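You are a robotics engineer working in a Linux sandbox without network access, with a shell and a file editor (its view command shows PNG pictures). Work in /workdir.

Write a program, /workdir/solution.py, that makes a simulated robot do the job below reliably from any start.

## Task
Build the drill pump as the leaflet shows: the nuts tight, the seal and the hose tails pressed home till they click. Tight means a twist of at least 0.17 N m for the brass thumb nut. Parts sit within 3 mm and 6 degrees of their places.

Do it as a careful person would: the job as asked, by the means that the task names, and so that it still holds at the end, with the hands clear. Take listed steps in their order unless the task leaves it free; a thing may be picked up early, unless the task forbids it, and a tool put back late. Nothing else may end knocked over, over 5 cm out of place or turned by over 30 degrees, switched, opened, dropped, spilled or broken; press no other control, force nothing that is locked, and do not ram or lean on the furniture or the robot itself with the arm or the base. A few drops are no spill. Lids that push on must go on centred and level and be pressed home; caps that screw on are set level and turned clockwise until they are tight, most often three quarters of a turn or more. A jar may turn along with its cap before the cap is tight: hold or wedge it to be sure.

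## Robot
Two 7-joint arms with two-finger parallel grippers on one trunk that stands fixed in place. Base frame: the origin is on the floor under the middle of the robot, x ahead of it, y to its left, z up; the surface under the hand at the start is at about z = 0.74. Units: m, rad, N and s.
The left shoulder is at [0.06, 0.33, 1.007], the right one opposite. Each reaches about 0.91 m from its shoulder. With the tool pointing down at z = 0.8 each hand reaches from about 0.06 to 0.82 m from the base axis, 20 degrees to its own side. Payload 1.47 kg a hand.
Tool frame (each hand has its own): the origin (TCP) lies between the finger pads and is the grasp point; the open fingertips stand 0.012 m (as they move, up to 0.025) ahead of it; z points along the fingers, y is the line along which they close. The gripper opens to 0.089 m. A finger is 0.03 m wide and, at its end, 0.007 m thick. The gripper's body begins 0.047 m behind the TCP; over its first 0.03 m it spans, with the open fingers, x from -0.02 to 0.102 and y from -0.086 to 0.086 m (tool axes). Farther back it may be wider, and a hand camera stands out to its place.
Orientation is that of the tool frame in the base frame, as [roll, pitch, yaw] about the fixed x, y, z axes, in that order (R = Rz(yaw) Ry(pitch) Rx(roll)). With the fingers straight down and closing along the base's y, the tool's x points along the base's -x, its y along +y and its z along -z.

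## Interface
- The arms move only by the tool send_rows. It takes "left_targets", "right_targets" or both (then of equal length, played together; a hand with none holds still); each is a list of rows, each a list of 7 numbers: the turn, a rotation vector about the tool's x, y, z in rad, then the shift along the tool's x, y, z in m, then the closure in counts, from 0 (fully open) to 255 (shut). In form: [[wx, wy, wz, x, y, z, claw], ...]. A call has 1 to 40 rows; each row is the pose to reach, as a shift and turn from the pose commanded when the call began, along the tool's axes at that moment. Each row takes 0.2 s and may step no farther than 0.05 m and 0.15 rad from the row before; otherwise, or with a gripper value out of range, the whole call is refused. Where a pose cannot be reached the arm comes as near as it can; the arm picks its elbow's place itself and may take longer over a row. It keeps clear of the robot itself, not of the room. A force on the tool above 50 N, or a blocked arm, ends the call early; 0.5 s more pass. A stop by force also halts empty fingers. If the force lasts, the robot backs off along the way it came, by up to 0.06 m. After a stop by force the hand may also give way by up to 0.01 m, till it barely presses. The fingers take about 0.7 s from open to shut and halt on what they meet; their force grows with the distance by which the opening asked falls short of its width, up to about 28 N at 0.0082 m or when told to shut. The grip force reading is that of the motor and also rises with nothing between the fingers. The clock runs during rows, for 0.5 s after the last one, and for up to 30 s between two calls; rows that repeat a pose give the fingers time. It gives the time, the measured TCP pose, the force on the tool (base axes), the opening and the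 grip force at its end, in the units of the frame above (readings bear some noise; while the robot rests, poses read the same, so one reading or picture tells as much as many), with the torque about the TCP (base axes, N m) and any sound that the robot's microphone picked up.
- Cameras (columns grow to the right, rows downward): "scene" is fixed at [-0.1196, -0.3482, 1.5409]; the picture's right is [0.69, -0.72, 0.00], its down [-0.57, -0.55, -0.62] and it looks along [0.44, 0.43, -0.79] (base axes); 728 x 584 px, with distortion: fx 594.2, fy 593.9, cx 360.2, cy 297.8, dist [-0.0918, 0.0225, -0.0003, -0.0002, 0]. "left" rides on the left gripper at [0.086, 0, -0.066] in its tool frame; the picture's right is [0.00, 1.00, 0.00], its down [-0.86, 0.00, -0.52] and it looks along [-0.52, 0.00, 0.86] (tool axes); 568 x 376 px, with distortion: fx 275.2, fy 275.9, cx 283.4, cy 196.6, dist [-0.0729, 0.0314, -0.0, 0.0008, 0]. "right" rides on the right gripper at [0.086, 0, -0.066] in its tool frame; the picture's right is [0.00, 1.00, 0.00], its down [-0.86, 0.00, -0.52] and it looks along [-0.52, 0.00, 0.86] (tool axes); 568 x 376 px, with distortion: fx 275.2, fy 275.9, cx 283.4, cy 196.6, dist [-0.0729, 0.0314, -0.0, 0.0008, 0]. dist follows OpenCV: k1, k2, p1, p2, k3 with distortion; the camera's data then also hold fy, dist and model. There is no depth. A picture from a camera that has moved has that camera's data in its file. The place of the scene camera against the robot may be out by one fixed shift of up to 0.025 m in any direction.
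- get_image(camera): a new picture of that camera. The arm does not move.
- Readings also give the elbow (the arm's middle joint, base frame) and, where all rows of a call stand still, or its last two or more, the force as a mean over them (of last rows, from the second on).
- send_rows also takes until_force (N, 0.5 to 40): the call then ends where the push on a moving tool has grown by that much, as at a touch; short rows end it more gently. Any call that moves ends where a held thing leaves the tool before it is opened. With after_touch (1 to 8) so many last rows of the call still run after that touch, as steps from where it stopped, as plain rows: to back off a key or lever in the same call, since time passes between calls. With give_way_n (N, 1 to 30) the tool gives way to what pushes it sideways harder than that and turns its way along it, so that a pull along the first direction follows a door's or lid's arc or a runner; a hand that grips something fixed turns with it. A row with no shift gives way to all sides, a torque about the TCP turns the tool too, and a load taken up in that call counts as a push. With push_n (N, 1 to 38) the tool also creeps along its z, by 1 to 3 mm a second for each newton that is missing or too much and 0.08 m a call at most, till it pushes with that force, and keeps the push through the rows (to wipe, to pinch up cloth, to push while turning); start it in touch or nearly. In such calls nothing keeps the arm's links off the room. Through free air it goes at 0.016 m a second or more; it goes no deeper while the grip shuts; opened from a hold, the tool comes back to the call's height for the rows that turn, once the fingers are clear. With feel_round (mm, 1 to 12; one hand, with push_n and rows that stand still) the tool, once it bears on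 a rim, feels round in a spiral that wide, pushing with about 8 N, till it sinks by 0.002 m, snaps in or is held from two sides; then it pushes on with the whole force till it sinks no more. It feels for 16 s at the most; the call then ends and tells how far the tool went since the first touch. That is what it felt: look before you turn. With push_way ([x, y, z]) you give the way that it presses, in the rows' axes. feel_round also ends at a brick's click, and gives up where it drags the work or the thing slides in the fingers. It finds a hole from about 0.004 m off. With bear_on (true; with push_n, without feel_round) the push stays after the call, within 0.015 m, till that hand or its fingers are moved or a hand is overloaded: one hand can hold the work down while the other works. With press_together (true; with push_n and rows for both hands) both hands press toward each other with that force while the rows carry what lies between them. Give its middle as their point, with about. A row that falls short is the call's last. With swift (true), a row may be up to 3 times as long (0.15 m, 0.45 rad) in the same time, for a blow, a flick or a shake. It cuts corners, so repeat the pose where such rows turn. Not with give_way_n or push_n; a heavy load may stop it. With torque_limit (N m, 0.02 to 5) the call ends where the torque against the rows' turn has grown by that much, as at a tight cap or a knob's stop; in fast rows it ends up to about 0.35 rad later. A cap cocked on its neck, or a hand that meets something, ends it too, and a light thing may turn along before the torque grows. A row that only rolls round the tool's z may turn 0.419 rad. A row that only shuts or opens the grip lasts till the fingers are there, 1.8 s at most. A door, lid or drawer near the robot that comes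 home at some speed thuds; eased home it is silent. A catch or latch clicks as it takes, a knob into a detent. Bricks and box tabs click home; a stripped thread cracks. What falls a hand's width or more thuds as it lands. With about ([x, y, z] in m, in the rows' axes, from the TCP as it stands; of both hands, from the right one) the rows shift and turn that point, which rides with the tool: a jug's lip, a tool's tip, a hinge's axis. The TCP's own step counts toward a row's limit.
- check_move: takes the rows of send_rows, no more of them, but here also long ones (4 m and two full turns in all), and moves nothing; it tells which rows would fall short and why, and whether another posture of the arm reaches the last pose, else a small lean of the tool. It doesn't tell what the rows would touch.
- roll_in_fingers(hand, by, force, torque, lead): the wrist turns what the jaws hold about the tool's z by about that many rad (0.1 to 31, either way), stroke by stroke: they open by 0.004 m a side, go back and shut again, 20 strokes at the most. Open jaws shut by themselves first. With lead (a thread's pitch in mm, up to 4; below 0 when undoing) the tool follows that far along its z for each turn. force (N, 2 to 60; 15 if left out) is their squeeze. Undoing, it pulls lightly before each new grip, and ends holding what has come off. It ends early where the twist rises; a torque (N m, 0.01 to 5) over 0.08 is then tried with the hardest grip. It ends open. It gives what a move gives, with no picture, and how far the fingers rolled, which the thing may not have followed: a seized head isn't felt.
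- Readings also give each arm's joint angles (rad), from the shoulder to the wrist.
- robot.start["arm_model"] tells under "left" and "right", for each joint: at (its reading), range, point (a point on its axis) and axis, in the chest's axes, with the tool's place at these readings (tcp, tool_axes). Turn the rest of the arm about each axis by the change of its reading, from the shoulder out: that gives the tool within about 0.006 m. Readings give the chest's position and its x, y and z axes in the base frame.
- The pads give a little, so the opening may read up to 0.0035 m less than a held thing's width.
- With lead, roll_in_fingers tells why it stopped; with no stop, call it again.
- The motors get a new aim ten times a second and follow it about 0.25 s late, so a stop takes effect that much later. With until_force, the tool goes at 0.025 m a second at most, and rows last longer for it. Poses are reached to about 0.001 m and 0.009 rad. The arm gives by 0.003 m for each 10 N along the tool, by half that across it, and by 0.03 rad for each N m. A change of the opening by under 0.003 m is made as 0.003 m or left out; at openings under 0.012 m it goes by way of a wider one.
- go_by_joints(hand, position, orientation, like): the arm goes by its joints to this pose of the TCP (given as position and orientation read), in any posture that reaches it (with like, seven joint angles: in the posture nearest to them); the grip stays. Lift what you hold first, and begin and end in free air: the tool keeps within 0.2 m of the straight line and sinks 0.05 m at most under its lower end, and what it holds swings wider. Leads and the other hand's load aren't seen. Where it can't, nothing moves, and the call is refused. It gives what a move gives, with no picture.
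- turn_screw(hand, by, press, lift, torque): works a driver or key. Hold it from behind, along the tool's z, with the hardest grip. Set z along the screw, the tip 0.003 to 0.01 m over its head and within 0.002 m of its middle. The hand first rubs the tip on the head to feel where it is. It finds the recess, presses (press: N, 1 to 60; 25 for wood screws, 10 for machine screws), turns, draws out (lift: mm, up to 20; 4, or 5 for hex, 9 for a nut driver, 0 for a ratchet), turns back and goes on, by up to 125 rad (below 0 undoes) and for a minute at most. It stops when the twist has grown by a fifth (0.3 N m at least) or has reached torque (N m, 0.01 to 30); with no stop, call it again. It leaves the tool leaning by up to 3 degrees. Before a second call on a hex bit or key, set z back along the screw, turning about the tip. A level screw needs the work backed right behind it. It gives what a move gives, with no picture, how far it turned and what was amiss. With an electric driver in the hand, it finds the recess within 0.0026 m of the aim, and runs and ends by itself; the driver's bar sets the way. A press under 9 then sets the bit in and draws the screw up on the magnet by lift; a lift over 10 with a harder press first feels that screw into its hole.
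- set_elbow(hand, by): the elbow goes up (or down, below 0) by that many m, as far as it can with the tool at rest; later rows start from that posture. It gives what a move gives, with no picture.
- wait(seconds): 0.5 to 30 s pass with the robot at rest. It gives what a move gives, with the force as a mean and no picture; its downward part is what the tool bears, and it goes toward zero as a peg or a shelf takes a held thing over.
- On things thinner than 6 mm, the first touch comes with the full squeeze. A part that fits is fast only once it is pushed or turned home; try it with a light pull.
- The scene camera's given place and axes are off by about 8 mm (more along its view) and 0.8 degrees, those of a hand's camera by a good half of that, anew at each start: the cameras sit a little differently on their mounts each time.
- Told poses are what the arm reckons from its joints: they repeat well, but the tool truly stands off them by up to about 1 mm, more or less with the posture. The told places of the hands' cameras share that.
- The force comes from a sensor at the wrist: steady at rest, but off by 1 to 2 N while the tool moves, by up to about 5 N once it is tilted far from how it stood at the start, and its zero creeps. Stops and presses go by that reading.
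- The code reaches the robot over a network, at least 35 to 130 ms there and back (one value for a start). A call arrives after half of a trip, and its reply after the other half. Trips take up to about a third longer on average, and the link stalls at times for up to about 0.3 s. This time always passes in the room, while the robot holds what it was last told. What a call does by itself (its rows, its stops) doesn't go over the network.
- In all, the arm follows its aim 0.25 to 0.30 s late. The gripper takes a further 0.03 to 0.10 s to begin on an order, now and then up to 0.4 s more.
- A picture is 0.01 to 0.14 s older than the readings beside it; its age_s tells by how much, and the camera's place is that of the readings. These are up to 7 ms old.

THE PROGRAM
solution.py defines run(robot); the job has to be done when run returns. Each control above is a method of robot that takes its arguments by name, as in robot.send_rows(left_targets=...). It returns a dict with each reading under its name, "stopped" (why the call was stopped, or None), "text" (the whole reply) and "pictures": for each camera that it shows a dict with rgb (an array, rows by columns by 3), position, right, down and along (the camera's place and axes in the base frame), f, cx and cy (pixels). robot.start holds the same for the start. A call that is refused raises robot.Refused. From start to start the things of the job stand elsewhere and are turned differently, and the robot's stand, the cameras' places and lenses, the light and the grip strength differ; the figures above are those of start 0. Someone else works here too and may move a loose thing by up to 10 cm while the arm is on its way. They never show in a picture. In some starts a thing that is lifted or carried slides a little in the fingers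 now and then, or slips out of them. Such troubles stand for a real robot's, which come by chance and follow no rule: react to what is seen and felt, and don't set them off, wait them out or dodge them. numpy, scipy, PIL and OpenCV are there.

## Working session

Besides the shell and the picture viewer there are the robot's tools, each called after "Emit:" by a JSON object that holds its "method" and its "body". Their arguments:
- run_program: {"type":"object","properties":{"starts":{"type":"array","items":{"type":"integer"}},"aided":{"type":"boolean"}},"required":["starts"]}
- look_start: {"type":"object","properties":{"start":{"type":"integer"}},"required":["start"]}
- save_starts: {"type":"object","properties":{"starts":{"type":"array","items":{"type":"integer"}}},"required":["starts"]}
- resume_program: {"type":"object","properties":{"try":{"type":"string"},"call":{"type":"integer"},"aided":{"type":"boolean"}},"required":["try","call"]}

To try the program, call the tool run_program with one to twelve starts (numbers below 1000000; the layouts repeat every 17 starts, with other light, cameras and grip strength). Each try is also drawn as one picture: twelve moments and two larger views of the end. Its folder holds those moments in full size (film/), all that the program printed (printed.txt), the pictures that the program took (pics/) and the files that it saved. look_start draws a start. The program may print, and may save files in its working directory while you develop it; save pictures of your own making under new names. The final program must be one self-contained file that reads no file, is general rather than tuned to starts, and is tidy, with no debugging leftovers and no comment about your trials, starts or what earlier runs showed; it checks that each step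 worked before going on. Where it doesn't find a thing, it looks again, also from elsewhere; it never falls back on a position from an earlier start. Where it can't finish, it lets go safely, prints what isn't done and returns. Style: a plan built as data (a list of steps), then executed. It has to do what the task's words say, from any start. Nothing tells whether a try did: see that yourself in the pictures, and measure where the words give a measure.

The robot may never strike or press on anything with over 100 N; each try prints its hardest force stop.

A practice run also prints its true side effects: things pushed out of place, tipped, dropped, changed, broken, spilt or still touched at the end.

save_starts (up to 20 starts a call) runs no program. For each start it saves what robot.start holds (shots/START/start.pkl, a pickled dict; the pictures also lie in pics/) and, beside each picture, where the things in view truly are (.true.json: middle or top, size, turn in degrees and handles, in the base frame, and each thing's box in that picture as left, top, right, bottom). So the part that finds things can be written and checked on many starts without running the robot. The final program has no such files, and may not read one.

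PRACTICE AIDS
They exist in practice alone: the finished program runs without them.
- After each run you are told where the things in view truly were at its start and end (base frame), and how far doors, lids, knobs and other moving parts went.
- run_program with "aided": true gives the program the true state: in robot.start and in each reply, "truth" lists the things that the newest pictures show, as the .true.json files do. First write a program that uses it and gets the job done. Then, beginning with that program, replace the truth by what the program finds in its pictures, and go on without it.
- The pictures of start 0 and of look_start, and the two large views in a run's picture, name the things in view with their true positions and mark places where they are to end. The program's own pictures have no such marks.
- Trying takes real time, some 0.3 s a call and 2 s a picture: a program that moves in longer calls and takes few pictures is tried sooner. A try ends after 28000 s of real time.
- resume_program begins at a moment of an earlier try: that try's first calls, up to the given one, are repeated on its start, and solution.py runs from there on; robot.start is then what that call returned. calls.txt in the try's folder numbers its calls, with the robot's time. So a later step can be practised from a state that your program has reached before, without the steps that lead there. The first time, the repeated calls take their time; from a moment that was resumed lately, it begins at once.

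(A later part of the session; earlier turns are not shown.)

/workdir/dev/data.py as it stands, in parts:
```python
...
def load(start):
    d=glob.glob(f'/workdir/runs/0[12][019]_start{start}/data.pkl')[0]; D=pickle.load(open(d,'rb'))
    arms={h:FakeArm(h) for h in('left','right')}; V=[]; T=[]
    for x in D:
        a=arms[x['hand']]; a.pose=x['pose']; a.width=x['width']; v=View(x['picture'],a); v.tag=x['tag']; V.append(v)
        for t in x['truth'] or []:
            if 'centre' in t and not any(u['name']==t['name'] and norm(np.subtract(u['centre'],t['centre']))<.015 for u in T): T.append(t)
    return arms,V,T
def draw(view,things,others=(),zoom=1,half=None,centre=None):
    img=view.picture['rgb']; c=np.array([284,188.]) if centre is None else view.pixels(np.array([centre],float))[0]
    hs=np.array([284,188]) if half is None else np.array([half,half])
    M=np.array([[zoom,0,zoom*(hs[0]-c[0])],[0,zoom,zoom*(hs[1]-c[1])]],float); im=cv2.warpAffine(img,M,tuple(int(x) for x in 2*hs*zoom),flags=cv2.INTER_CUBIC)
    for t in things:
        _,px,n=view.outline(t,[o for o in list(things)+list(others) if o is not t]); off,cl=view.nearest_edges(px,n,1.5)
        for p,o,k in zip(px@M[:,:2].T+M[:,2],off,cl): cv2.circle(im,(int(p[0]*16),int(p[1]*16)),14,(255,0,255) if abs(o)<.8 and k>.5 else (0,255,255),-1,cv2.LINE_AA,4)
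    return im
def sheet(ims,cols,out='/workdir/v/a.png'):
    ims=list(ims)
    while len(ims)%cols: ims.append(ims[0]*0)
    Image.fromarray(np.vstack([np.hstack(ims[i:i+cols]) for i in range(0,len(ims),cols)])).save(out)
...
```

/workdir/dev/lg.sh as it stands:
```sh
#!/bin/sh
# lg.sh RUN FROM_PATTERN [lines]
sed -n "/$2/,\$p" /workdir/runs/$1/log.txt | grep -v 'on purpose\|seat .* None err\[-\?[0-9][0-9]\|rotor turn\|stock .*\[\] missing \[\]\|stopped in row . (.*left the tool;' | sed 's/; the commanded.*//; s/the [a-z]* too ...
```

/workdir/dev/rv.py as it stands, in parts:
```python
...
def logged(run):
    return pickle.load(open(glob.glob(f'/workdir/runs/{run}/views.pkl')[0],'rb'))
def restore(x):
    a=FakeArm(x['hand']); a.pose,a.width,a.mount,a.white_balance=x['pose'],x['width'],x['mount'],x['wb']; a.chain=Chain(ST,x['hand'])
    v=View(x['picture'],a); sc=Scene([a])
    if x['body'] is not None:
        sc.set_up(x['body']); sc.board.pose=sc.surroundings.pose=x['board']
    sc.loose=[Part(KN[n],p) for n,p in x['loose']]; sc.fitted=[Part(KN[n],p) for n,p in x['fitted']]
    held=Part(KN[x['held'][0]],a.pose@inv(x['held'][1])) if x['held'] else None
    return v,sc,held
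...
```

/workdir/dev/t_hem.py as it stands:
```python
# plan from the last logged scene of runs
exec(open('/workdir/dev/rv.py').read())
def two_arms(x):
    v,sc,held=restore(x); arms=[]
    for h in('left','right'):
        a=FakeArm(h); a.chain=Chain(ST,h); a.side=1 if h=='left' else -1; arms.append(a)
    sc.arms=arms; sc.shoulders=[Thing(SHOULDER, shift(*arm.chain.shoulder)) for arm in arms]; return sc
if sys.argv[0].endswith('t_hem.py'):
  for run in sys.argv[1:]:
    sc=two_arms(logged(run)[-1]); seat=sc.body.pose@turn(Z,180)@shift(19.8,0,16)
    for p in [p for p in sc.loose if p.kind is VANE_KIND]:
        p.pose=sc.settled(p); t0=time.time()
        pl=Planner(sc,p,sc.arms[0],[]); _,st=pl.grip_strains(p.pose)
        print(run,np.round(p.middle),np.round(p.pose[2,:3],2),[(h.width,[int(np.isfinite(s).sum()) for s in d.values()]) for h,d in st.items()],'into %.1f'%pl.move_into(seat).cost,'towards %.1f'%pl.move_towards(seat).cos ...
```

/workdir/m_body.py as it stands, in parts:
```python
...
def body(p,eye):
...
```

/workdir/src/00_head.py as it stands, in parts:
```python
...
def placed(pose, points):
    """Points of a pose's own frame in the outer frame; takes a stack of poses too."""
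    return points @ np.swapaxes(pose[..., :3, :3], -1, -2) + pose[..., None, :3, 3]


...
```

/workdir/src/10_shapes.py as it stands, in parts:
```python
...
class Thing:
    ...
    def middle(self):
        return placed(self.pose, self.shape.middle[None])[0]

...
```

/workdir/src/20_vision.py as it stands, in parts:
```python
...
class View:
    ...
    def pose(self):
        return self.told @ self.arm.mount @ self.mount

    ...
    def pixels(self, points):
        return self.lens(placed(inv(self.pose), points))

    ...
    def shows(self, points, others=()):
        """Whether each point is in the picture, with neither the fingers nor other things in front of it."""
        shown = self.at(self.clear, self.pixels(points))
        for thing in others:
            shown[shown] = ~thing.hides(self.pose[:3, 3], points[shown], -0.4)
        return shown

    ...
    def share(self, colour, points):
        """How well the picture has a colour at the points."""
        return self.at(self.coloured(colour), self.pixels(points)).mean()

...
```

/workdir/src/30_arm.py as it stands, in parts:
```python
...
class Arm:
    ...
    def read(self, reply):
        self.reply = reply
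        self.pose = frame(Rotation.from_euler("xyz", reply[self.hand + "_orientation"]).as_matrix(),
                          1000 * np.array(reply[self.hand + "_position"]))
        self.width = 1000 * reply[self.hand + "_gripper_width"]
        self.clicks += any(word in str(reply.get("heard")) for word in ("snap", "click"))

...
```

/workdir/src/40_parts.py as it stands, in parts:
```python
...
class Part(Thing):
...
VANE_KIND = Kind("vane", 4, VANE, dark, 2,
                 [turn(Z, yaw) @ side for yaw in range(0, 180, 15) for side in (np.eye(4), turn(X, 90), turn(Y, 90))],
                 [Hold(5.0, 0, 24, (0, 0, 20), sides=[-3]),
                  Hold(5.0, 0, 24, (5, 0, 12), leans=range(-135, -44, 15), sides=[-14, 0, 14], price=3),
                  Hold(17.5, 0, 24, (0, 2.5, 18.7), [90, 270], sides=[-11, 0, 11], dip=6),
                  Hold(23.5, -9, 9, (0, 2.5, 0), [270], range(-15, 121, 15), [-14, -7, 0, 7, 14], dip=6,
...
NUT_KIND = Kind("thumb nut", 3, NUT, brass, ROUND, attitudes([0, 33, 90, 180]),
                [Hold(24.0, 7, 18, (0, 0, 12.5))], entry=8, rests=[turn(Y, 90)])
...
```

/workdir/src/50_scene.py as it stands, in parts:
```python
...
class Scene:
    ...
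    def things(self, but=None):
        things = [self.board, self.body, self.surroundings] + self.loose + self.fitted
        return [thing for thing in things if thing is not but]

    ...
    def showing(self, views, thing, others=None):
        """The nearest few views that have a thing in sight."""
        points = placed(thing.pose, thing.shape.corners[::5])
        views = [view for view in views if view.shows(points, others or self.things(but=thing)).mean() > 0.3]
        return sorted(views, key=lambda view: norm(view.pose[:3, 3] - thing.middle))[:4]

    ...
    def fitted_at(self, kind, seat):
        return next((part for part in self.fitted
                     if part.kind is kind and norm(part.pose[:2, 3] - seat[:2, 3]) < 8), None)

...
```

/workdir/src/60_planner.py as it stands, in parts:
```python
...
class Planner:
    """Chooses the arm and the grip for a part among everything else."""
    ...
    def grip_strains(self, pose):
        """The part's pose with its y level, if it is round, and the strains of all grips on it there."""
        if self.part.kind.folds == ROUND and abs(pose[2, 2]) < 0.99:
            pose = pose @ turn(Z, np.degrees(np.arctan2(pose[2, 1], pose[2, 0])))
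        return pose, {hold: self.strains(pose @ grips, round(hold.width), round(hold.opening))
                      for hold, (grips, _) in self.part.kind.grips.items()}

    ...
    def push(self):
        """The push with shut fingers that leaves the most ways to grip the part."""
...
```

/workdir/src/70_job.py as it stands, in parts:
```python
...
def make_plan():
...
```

```bash
cd /workdir; dev/lg.sh 030_start36 'lay the gasket' 36; echo; dev/lg.sh 030_start45 'set the cover' 12; python dev/t_hem.py 030_start35; grep -c . runs/030*/log.txt
```

```text
== lay the gasket on (t324, real 303, v37)
pick gasket right cost5.5 final=True part [471, -134, 762] tilt0.0 yaw120.3 tooltilt 0>0
v37 close gasket True m0.70 moved[-1, -0, 0][-0, -0, -0] err[-10, 5, 1]
t344 r until3 at [488, -102, 787] w18.7 FORCE
let go at [453, -58, 845] tilt0.5 yaw120.7 w0.0
pick gasket left cost5.5 final=True part [470, -73, 758] tilt0.0 yaw6.7 tooltilt 0>0
v48 close gasket True m0.72 moved[-0, 0, 4][0, 0, -0] err[0, 0, 5] tilt0/7
TROUBLE in pick the fingers did not get the gasket w0.0
pick gasket right cost4.9 final=True part [470, -73, 762] tilt0.0 yaw-113.2 tooltilt 0>0
v59 close gasket True m0.67 moved[0, -0, -4][0, 0, -0] err[-9, -8, 0] tilt0/7
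t479 r until3 at [485, -39, 783] w18.4 FORCE
TROUBLE in pick the fingers did not get the gasket w0.0
TROUBLE in put_in the gasket is hemmed in w88.7
pick gasket right cost5.4 final=True part [470, -73, 758] tilt0.0 yaw6.8 tooltilt 0>0
v80 close gasket True m0.70 moved[-0, -0, -0][0, 0, -0] err[-0, -0, 0] tilt0/7
t584 r until3 at [484, -38, 783] w18.4 FORCE
TROUBLE in pick the fingers did not get the gasket w0.0
stock [425, 70, 753] tilt0.0 yaw0.2 [('asket', 0.42)] missing []
TROUBLE in put_in the gasket is hemmed in w88.7
pick gasket right cost5.5 final=True part [470, -73, 762] tilt0.0 yaw6.7 tooltilt 0>0
v101 close gasket True m0.67 moved[0, 0, -0][-0, -0, 0] err[0, -0, 5] tilt0/7
t692 r until3 at [492, -103, 787] w18.4 FORCE
TROUBLE in pick the fingers did not get the gasket w7.6
stock [424, 69, 753] tilt0.0 yaw0.2 [('asket', 0.4)] missing []
pick gasket left cost5.3 final=True part [462, -77, 762] tilt0.0 yaw19.4 tooltilt 0>0
v112 close gasket True m0.68 moved[-0, 1, -0][-0, 0, -1] err[-0, 0, 5] tilt0/8
TROUBLE in pick the fingers did not get the gasket w0.0
stock [424, 70, 753] tilt0.0 yaw0.2 [('asket', 0.38)] missing []
pick gasket right cost5.5 final=True part [462, -77, 762] tilt0.0 yaw20.4 tooltilt 0>0
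v123 close gasket True m0.73 moved[0, -0, -4][-0, 0, -2] err[0, -0, 0] tilt0/8
v124 grip m0.56  err[0, 0, 0] tilt0/7
let go at [425, 69, 798] tilt0.1 yaw-119.4 w10.4
== set the cover on (t845, real 748, v126)
pick cover right cost3.5 final=True part [499, 232, 752] tilt0.0 yaw-3.4 tooltilt 15>15
v126 close cover True m0.60 moved[1, -1, -0][-0, -0, -0] err[0, -0, 0]
v127 grip m0.49  err[0, -0, 0]

== set the cover on (t580, real 559, v67)
pick cover left cost3.9 final=True part [668, 235, 751] tilt0.0 yaw7.8 tooltilt 0>0
v67 close cover True m0.63 moved[-0, 0, -0][0, -0, -0] err[9, 7, -0]
let go at [667, 235, 781] tilt0.0 yaw7.7 w0.0
pick cover left cost3.9 final=True part [669, 234, 751] tilt0.0 yaw7.9 tooltilt 0>0
v78 close cover True m0.74 moved[0, 1, 0][-0, 0, 0] err[9, 8, -0]
TROUBLE in pick the fingers did not get the cover w0.0
pick cover left cost4.0 final=True part [604, 224, 751] tilt0.0 yaw129.1 tooltilt 0>0
v89 close cover True m0.47 moved[-0, -0, -0][-0, -0, 0] err[-1, 12, -0]
v90 grip m0.34  err[-11, -5, -0]
let go at [575, 20, 795] tilt0.3 yaw-120.2 w27.6
== set nut 1 on its stud (t761, real 720, v92)
runs/030_start35/log.txt:115
runs/030_start36/log.txt:170
runs/030_start37/log.txt:125
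runs/030_start38/log.txt:107
runs/030_start39/log.txt:135
runs/030_start40/log.txt:181
runs/030_start41/log.txt:112
runs/030_start42/log.txt:157
runs/030_start43/log.txt:159
runs/030_start44/log.txt:129
runs/030_start45/log.txt:162
runs/030_start46/log.txt:114
```

View /workdir/runs/030_start39/film.png

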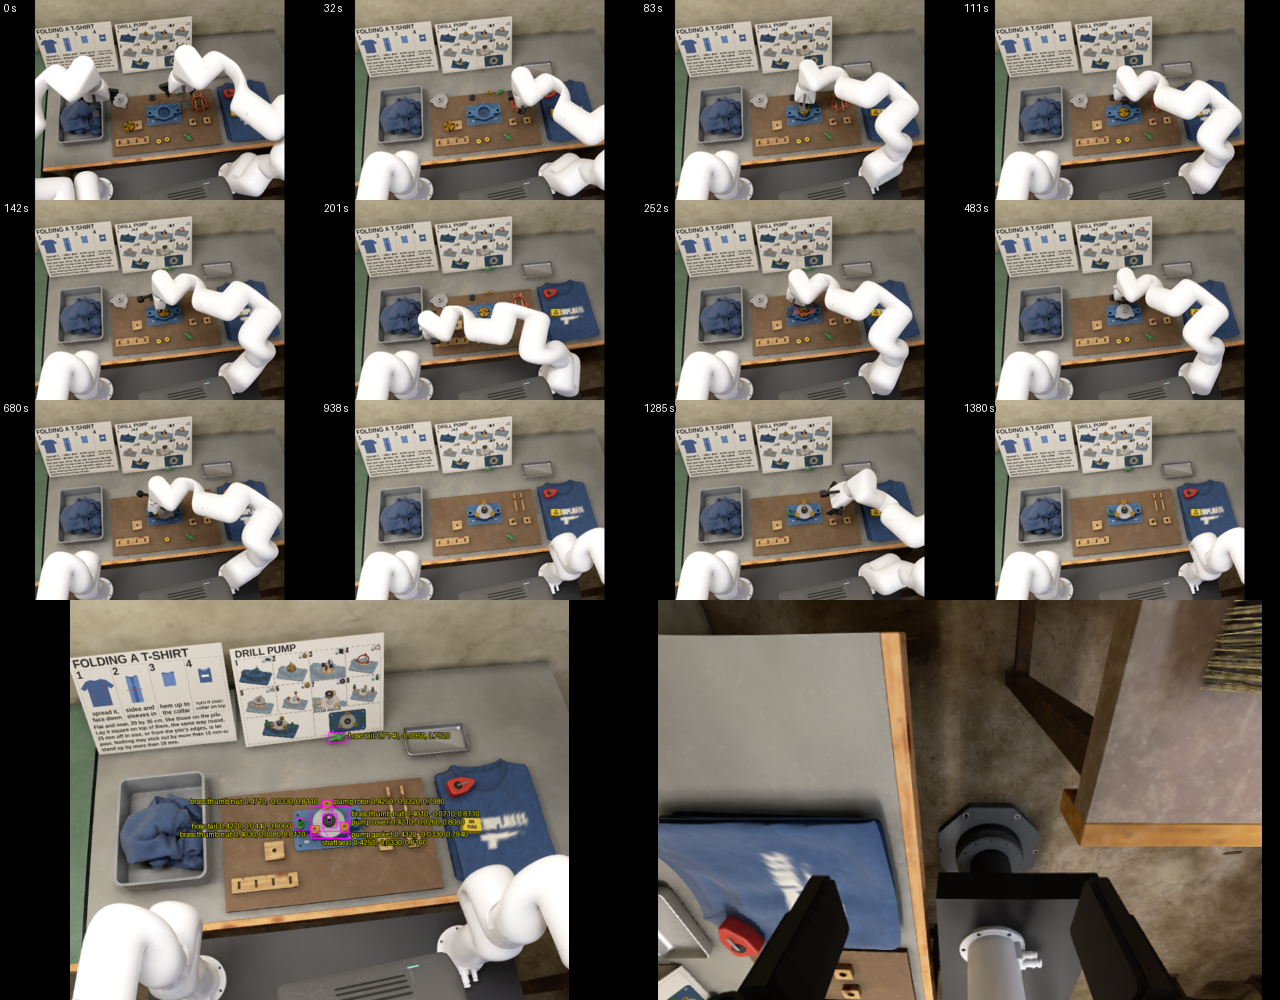

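```bash
cd /workdir; python - <<'E'
import json,glob,numpy as np
seen={}
for d in sorted(glob.glob('shots/*'),key=lambda s:int(s.split('/')[1])):
    T={}
    for f in glob.glob(d+'/**/*.true.json',recursive=True):
        J=json.load(open(f)); J=J if isinstance(J,list) else J.get('things',J)
        for t in J:
            if 'centre' in t: T[t['name']]=t
    b=next((t for n,t in T.items() if 'board' in n),None)
    if b is None: continue
    for n,t in T.items():
        if not any(w in n for w in('pump r','vane','gasket','cover','nut','seal','tail','pump b','board')):
            seen.setdefault(n,set()).add((tuple(np.round(1000*(np.array(t['centre'])-b['centre'])).astype(int).tolist()),tuple(t['size']),t.get('yaw'),t.get('tilt')))
for n,s in seen.items(): print(n,len(s),list(s)[:3])
E
cat > dev/t_x.py <<'E'
exec(open('/workdir/dev/t_hem.py').read())
L=logged('030_start35'); sc=two_arms(L[-1]); p=[p for p in sc.loose if p.kind is NUT_KIND][0]
for q in sc.loose: print(q.kind.name,np.round(placed(inv(sc.board.pose),q.middle[None])[0],1),np.round(q.pose[:3,2],2))
pl=Planner(sc,p,sc.arms[0],[]); print([(h.width,[int(np.isfinite(s).sum()) for s in d.values()]) for h,d in pl.grip_strains(p.pose)[1].items()], pl.push().cost)
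V=[restore(y)[0] for y in L[-10:]]
ims=[draw(v,sc.loose,zoom=3,half=65,centre=p.middle) for v in sc.showing(V,p)[:3]]
L=logged('030_start39'); V=[restore(y)[0] for y in L[-20:]]; c=np.array([714,-95,752.])
ims+=[draw(v,[],zoom=3,half=65,centre=c) for v in sorted([v for v in V if v.shows(c[None]).all()],key=lambda v:norm(v.pose[:3,3]-c))[:6:2]]
print([v.shows(c[None]).all() for v in V])
sheet(ims,3)
E
python dev/t_x.py
```

```text
seal [174.5  76.3   1.9] [0.48 0.   0.88]
hose tail [-185.5 -155.     0.5] [ 0.6  -0.8   0.01]
hose tail [-155.9 -200.8   12.1] [ 0.97  0.18 -0.18]
thumb nut [-1.800e+02 -2.276e+02 -1.000e-01] [-1.    0.05 -0.01]
[(24.0, [0, 0])] inf
[np.False_, np.True_, np.False_, np.False_, np.False_, np.False_, np.True_, np.False_, np.False_, np.False_, np.False_, np.False_, np.True_, np.True_, np.False_, np.False_, np.True_, np.True_, np.True_, np.True_]Traceback (most recent call last):
  File "<stdin>", line 13, in <module>
KeyError: 'size'
```

View /workdir/v/a.png

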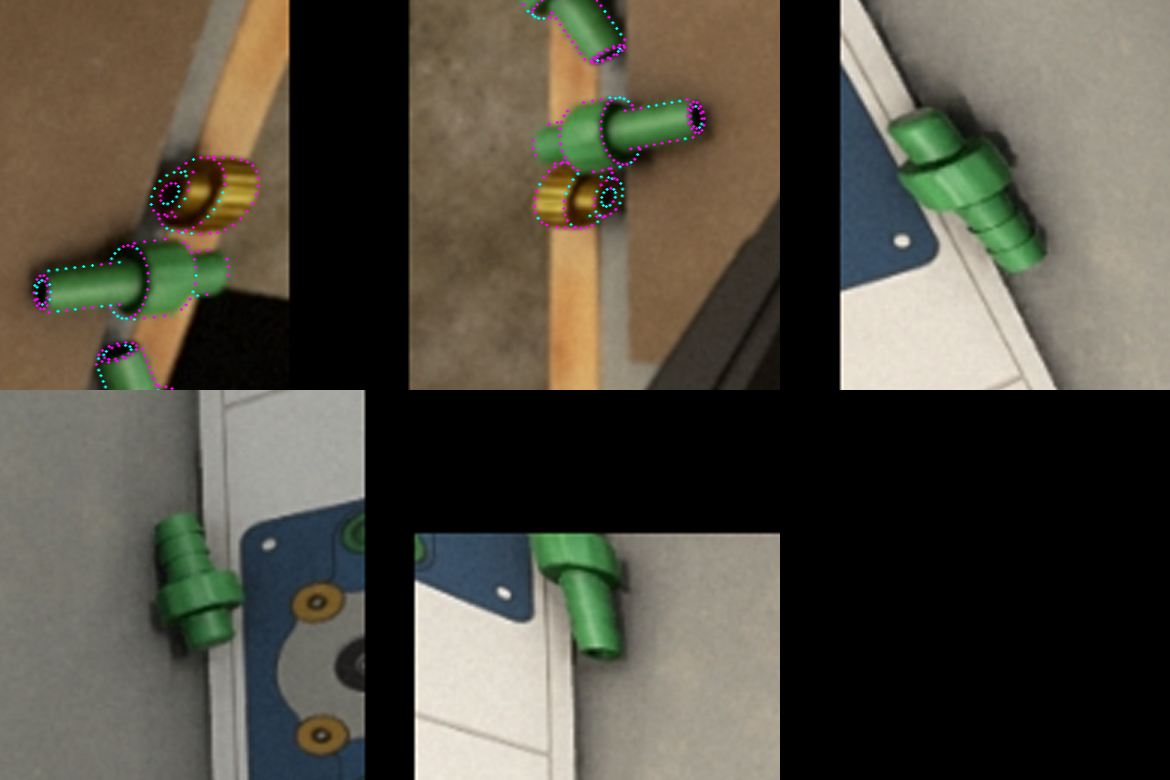

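```bash
cd /workdir; cat > dev/t_x.py <<'E'
exec(open('/workdir/dev/rv.py').read())
seen={}
for run in sorted(glob.glob('/workdir/runs/030*/views.pkl')):
    L=pickle.load(open(run,'rb')); b=L[12]['board'][:3,3]; T={}
    for x in L[:11]:
        for t in x['truth']:
            if 'centre' in t: T[t['name']+str(np.round(t['centre'],1))]=t
    for t in T.values():
        n=t['name']
        if not any(w in n for w in('pump r','vane','gasket','cover','nut','seal','tail','pump b','board')):
            seen.setdefault(n,[]).append((np.round(1000*np.array(t['centre'])-b).astype(int).tolist(),t.get('size'),t.get('yaw'),t.get('tilt'),t.get('foot_top_z')))
for n,s in seen.items(): print(n,len(s),s[0],np.ptp([a[0] for a in s],axis=0),np.ptp([a[2] or 0 for a in s]))
L=logged('030_start39'); ims=[]
for x in L[-20:]:
    v,sc,_=restore(x)
    if v.shows(placed(sc.board.pose,np.array([[330,-100,0.],[330,100,0]]))).all() and len(ims)<4:
        im=draw(v,[])
        for X_ in(280,300,320,340,360):
            P=v.pixels(placed(sc.board.pose,np.array([[X_,y,-12.] for y in range(-400,401,20)])))
            for p in P: cv2.circle(im,(int(p[0]),int(p[1])),1,(255,0,0) if X_!=340 else (0,0,255),-1)
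        ims.append(im)
sheet(ims,2)
E
python dev/t_x.py
```

```text
earplug box 11 ([-15, -385, 39], [0.05, 0.036, 0.024], -98.0, 0, [0.779, 0.803]) [4 2 2] 0.0
drill pump leaflet 11 ([396, -17, 121], [0.42, 0.193, 0.265], -98.0, 0, [0.74, 1.005]) [75 39  2] 19.0
blue work t-shirt 11 ([59, 437, 38], None, None, None, None) [4 3 2] 0
chalk reel 6 ([105, -386, 42], [0.078, 0.048, 0.03], -78.0, 0, [0.779, 0.809]) [1 0 2] 0.0
folded blue work t-shirt 3 ([14, -469, 17], [0.286, 0.372, 0.02], -89.0, 0, [0.76, 0.779]) [3 1 1] 0.0
```

View /workdir/v/a.png

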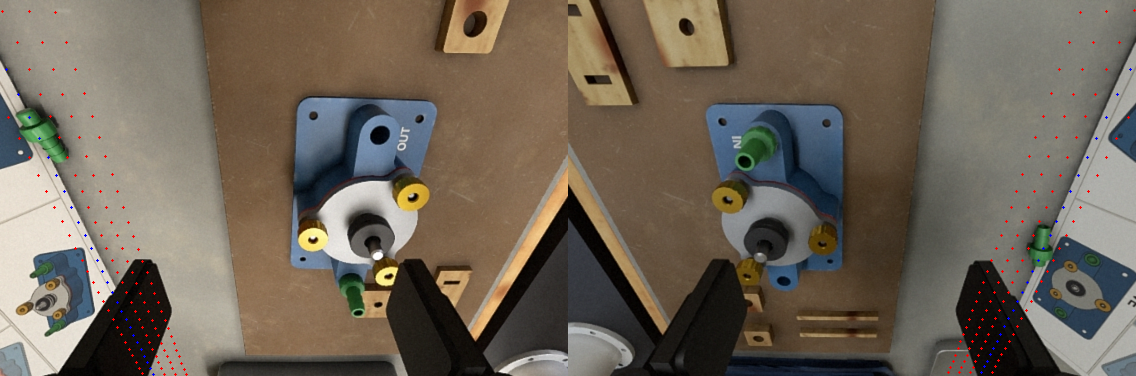

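```bash
cd /workdir; cat > dev/t_x.py <<'E'
exec(open('/workdir/dev/rv.py').read())
plan={s.words:s for s in make_plan()}; R={}
for run in sorted(glob.glob('/workdir/runs/030*/views.pkl')+glob.glob('/workdir/runs/027*/views.pkl')):
    L=pickle.load(open(run,'rb'))
    for n,x in enumerate(L):
        st=plan.get(x['step'])
        if x['tag'] in('put_in','stand_over','look_again') and st and st.kind and st.kind is not VANE_KIND and x['held'] is None:
            v,sc,_=restore(x); seat=sc.body.pose@st.seat; part=Part(st.kind,seat); sc.fitted=[p for p in sc.fitted if p is not sc.fitted_at(st.kind,seat)]
            T=[t for t in x['truth'] if st.kind.name in t['name'] and norm(1000*np.array(t['centre'])-part.middle)<14]
            core=placed(seat,st.kind.shape.core); core=core[v.shows(core,sc.things())]
            if len(core)>.3*len(st.kind.shape.core): R.setdefault((st.kind.name,bool(T),x['tag']=='look_again'),[]).append(v.share(st.kind.colour,core))
for k in sorted(R): print(k,len(R[k]),np.round(np.percentile(R[k],[0,5,50,95,100]),2))
E
python dev/t_x.py
```

```text
('cover', False, True) 50 [0.   0.   0.   0.   0.01]
('cover', True, False) 16 [0.26 0.32 0.61 0.83 0.84]
('gasket', False, True) 99 [0. 0. 0. 0. 0.]
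('gasket', True, False) 17 [0.94 0.95 0.98 1.   1.  ]
('hose tail', False, False) 1 [0.19 0.19 0.19 0.19 0.19]
('hose tail', False, True) 192 [0. 0. 0. 0. 0.]
('hose tail', True, False) 54 [0.75 0.89 1.   1.   1.  ]
('hose tail', True, True) 91 [0.25 0.44 0.77 0.98 1.  ]
('rotor', False, True) 10 [0. 0. 0. 0. 0.]
('rotor', True, False) 17 [0.54 0.61 0.76 0.95 0.97]
('seal', False, False) 11 [0.65 0.65 0.73 0.78 0.78]
('seal', False, True) 84 [0.07 0.43 0.59 0.72 0.92]
('seal', True, False) 30 [0.78 0.82 0.98 1.   1.  ]
('thumb nut', False, True) 130 [0.   0.   0.   0.   0.21]
('thumb nut', True, False) 100 [0.   0.78 1.   1.   1.  ]
('thumb nut', True, True) 9 [0.07 0.31 0.94 1.   1.  ]
```

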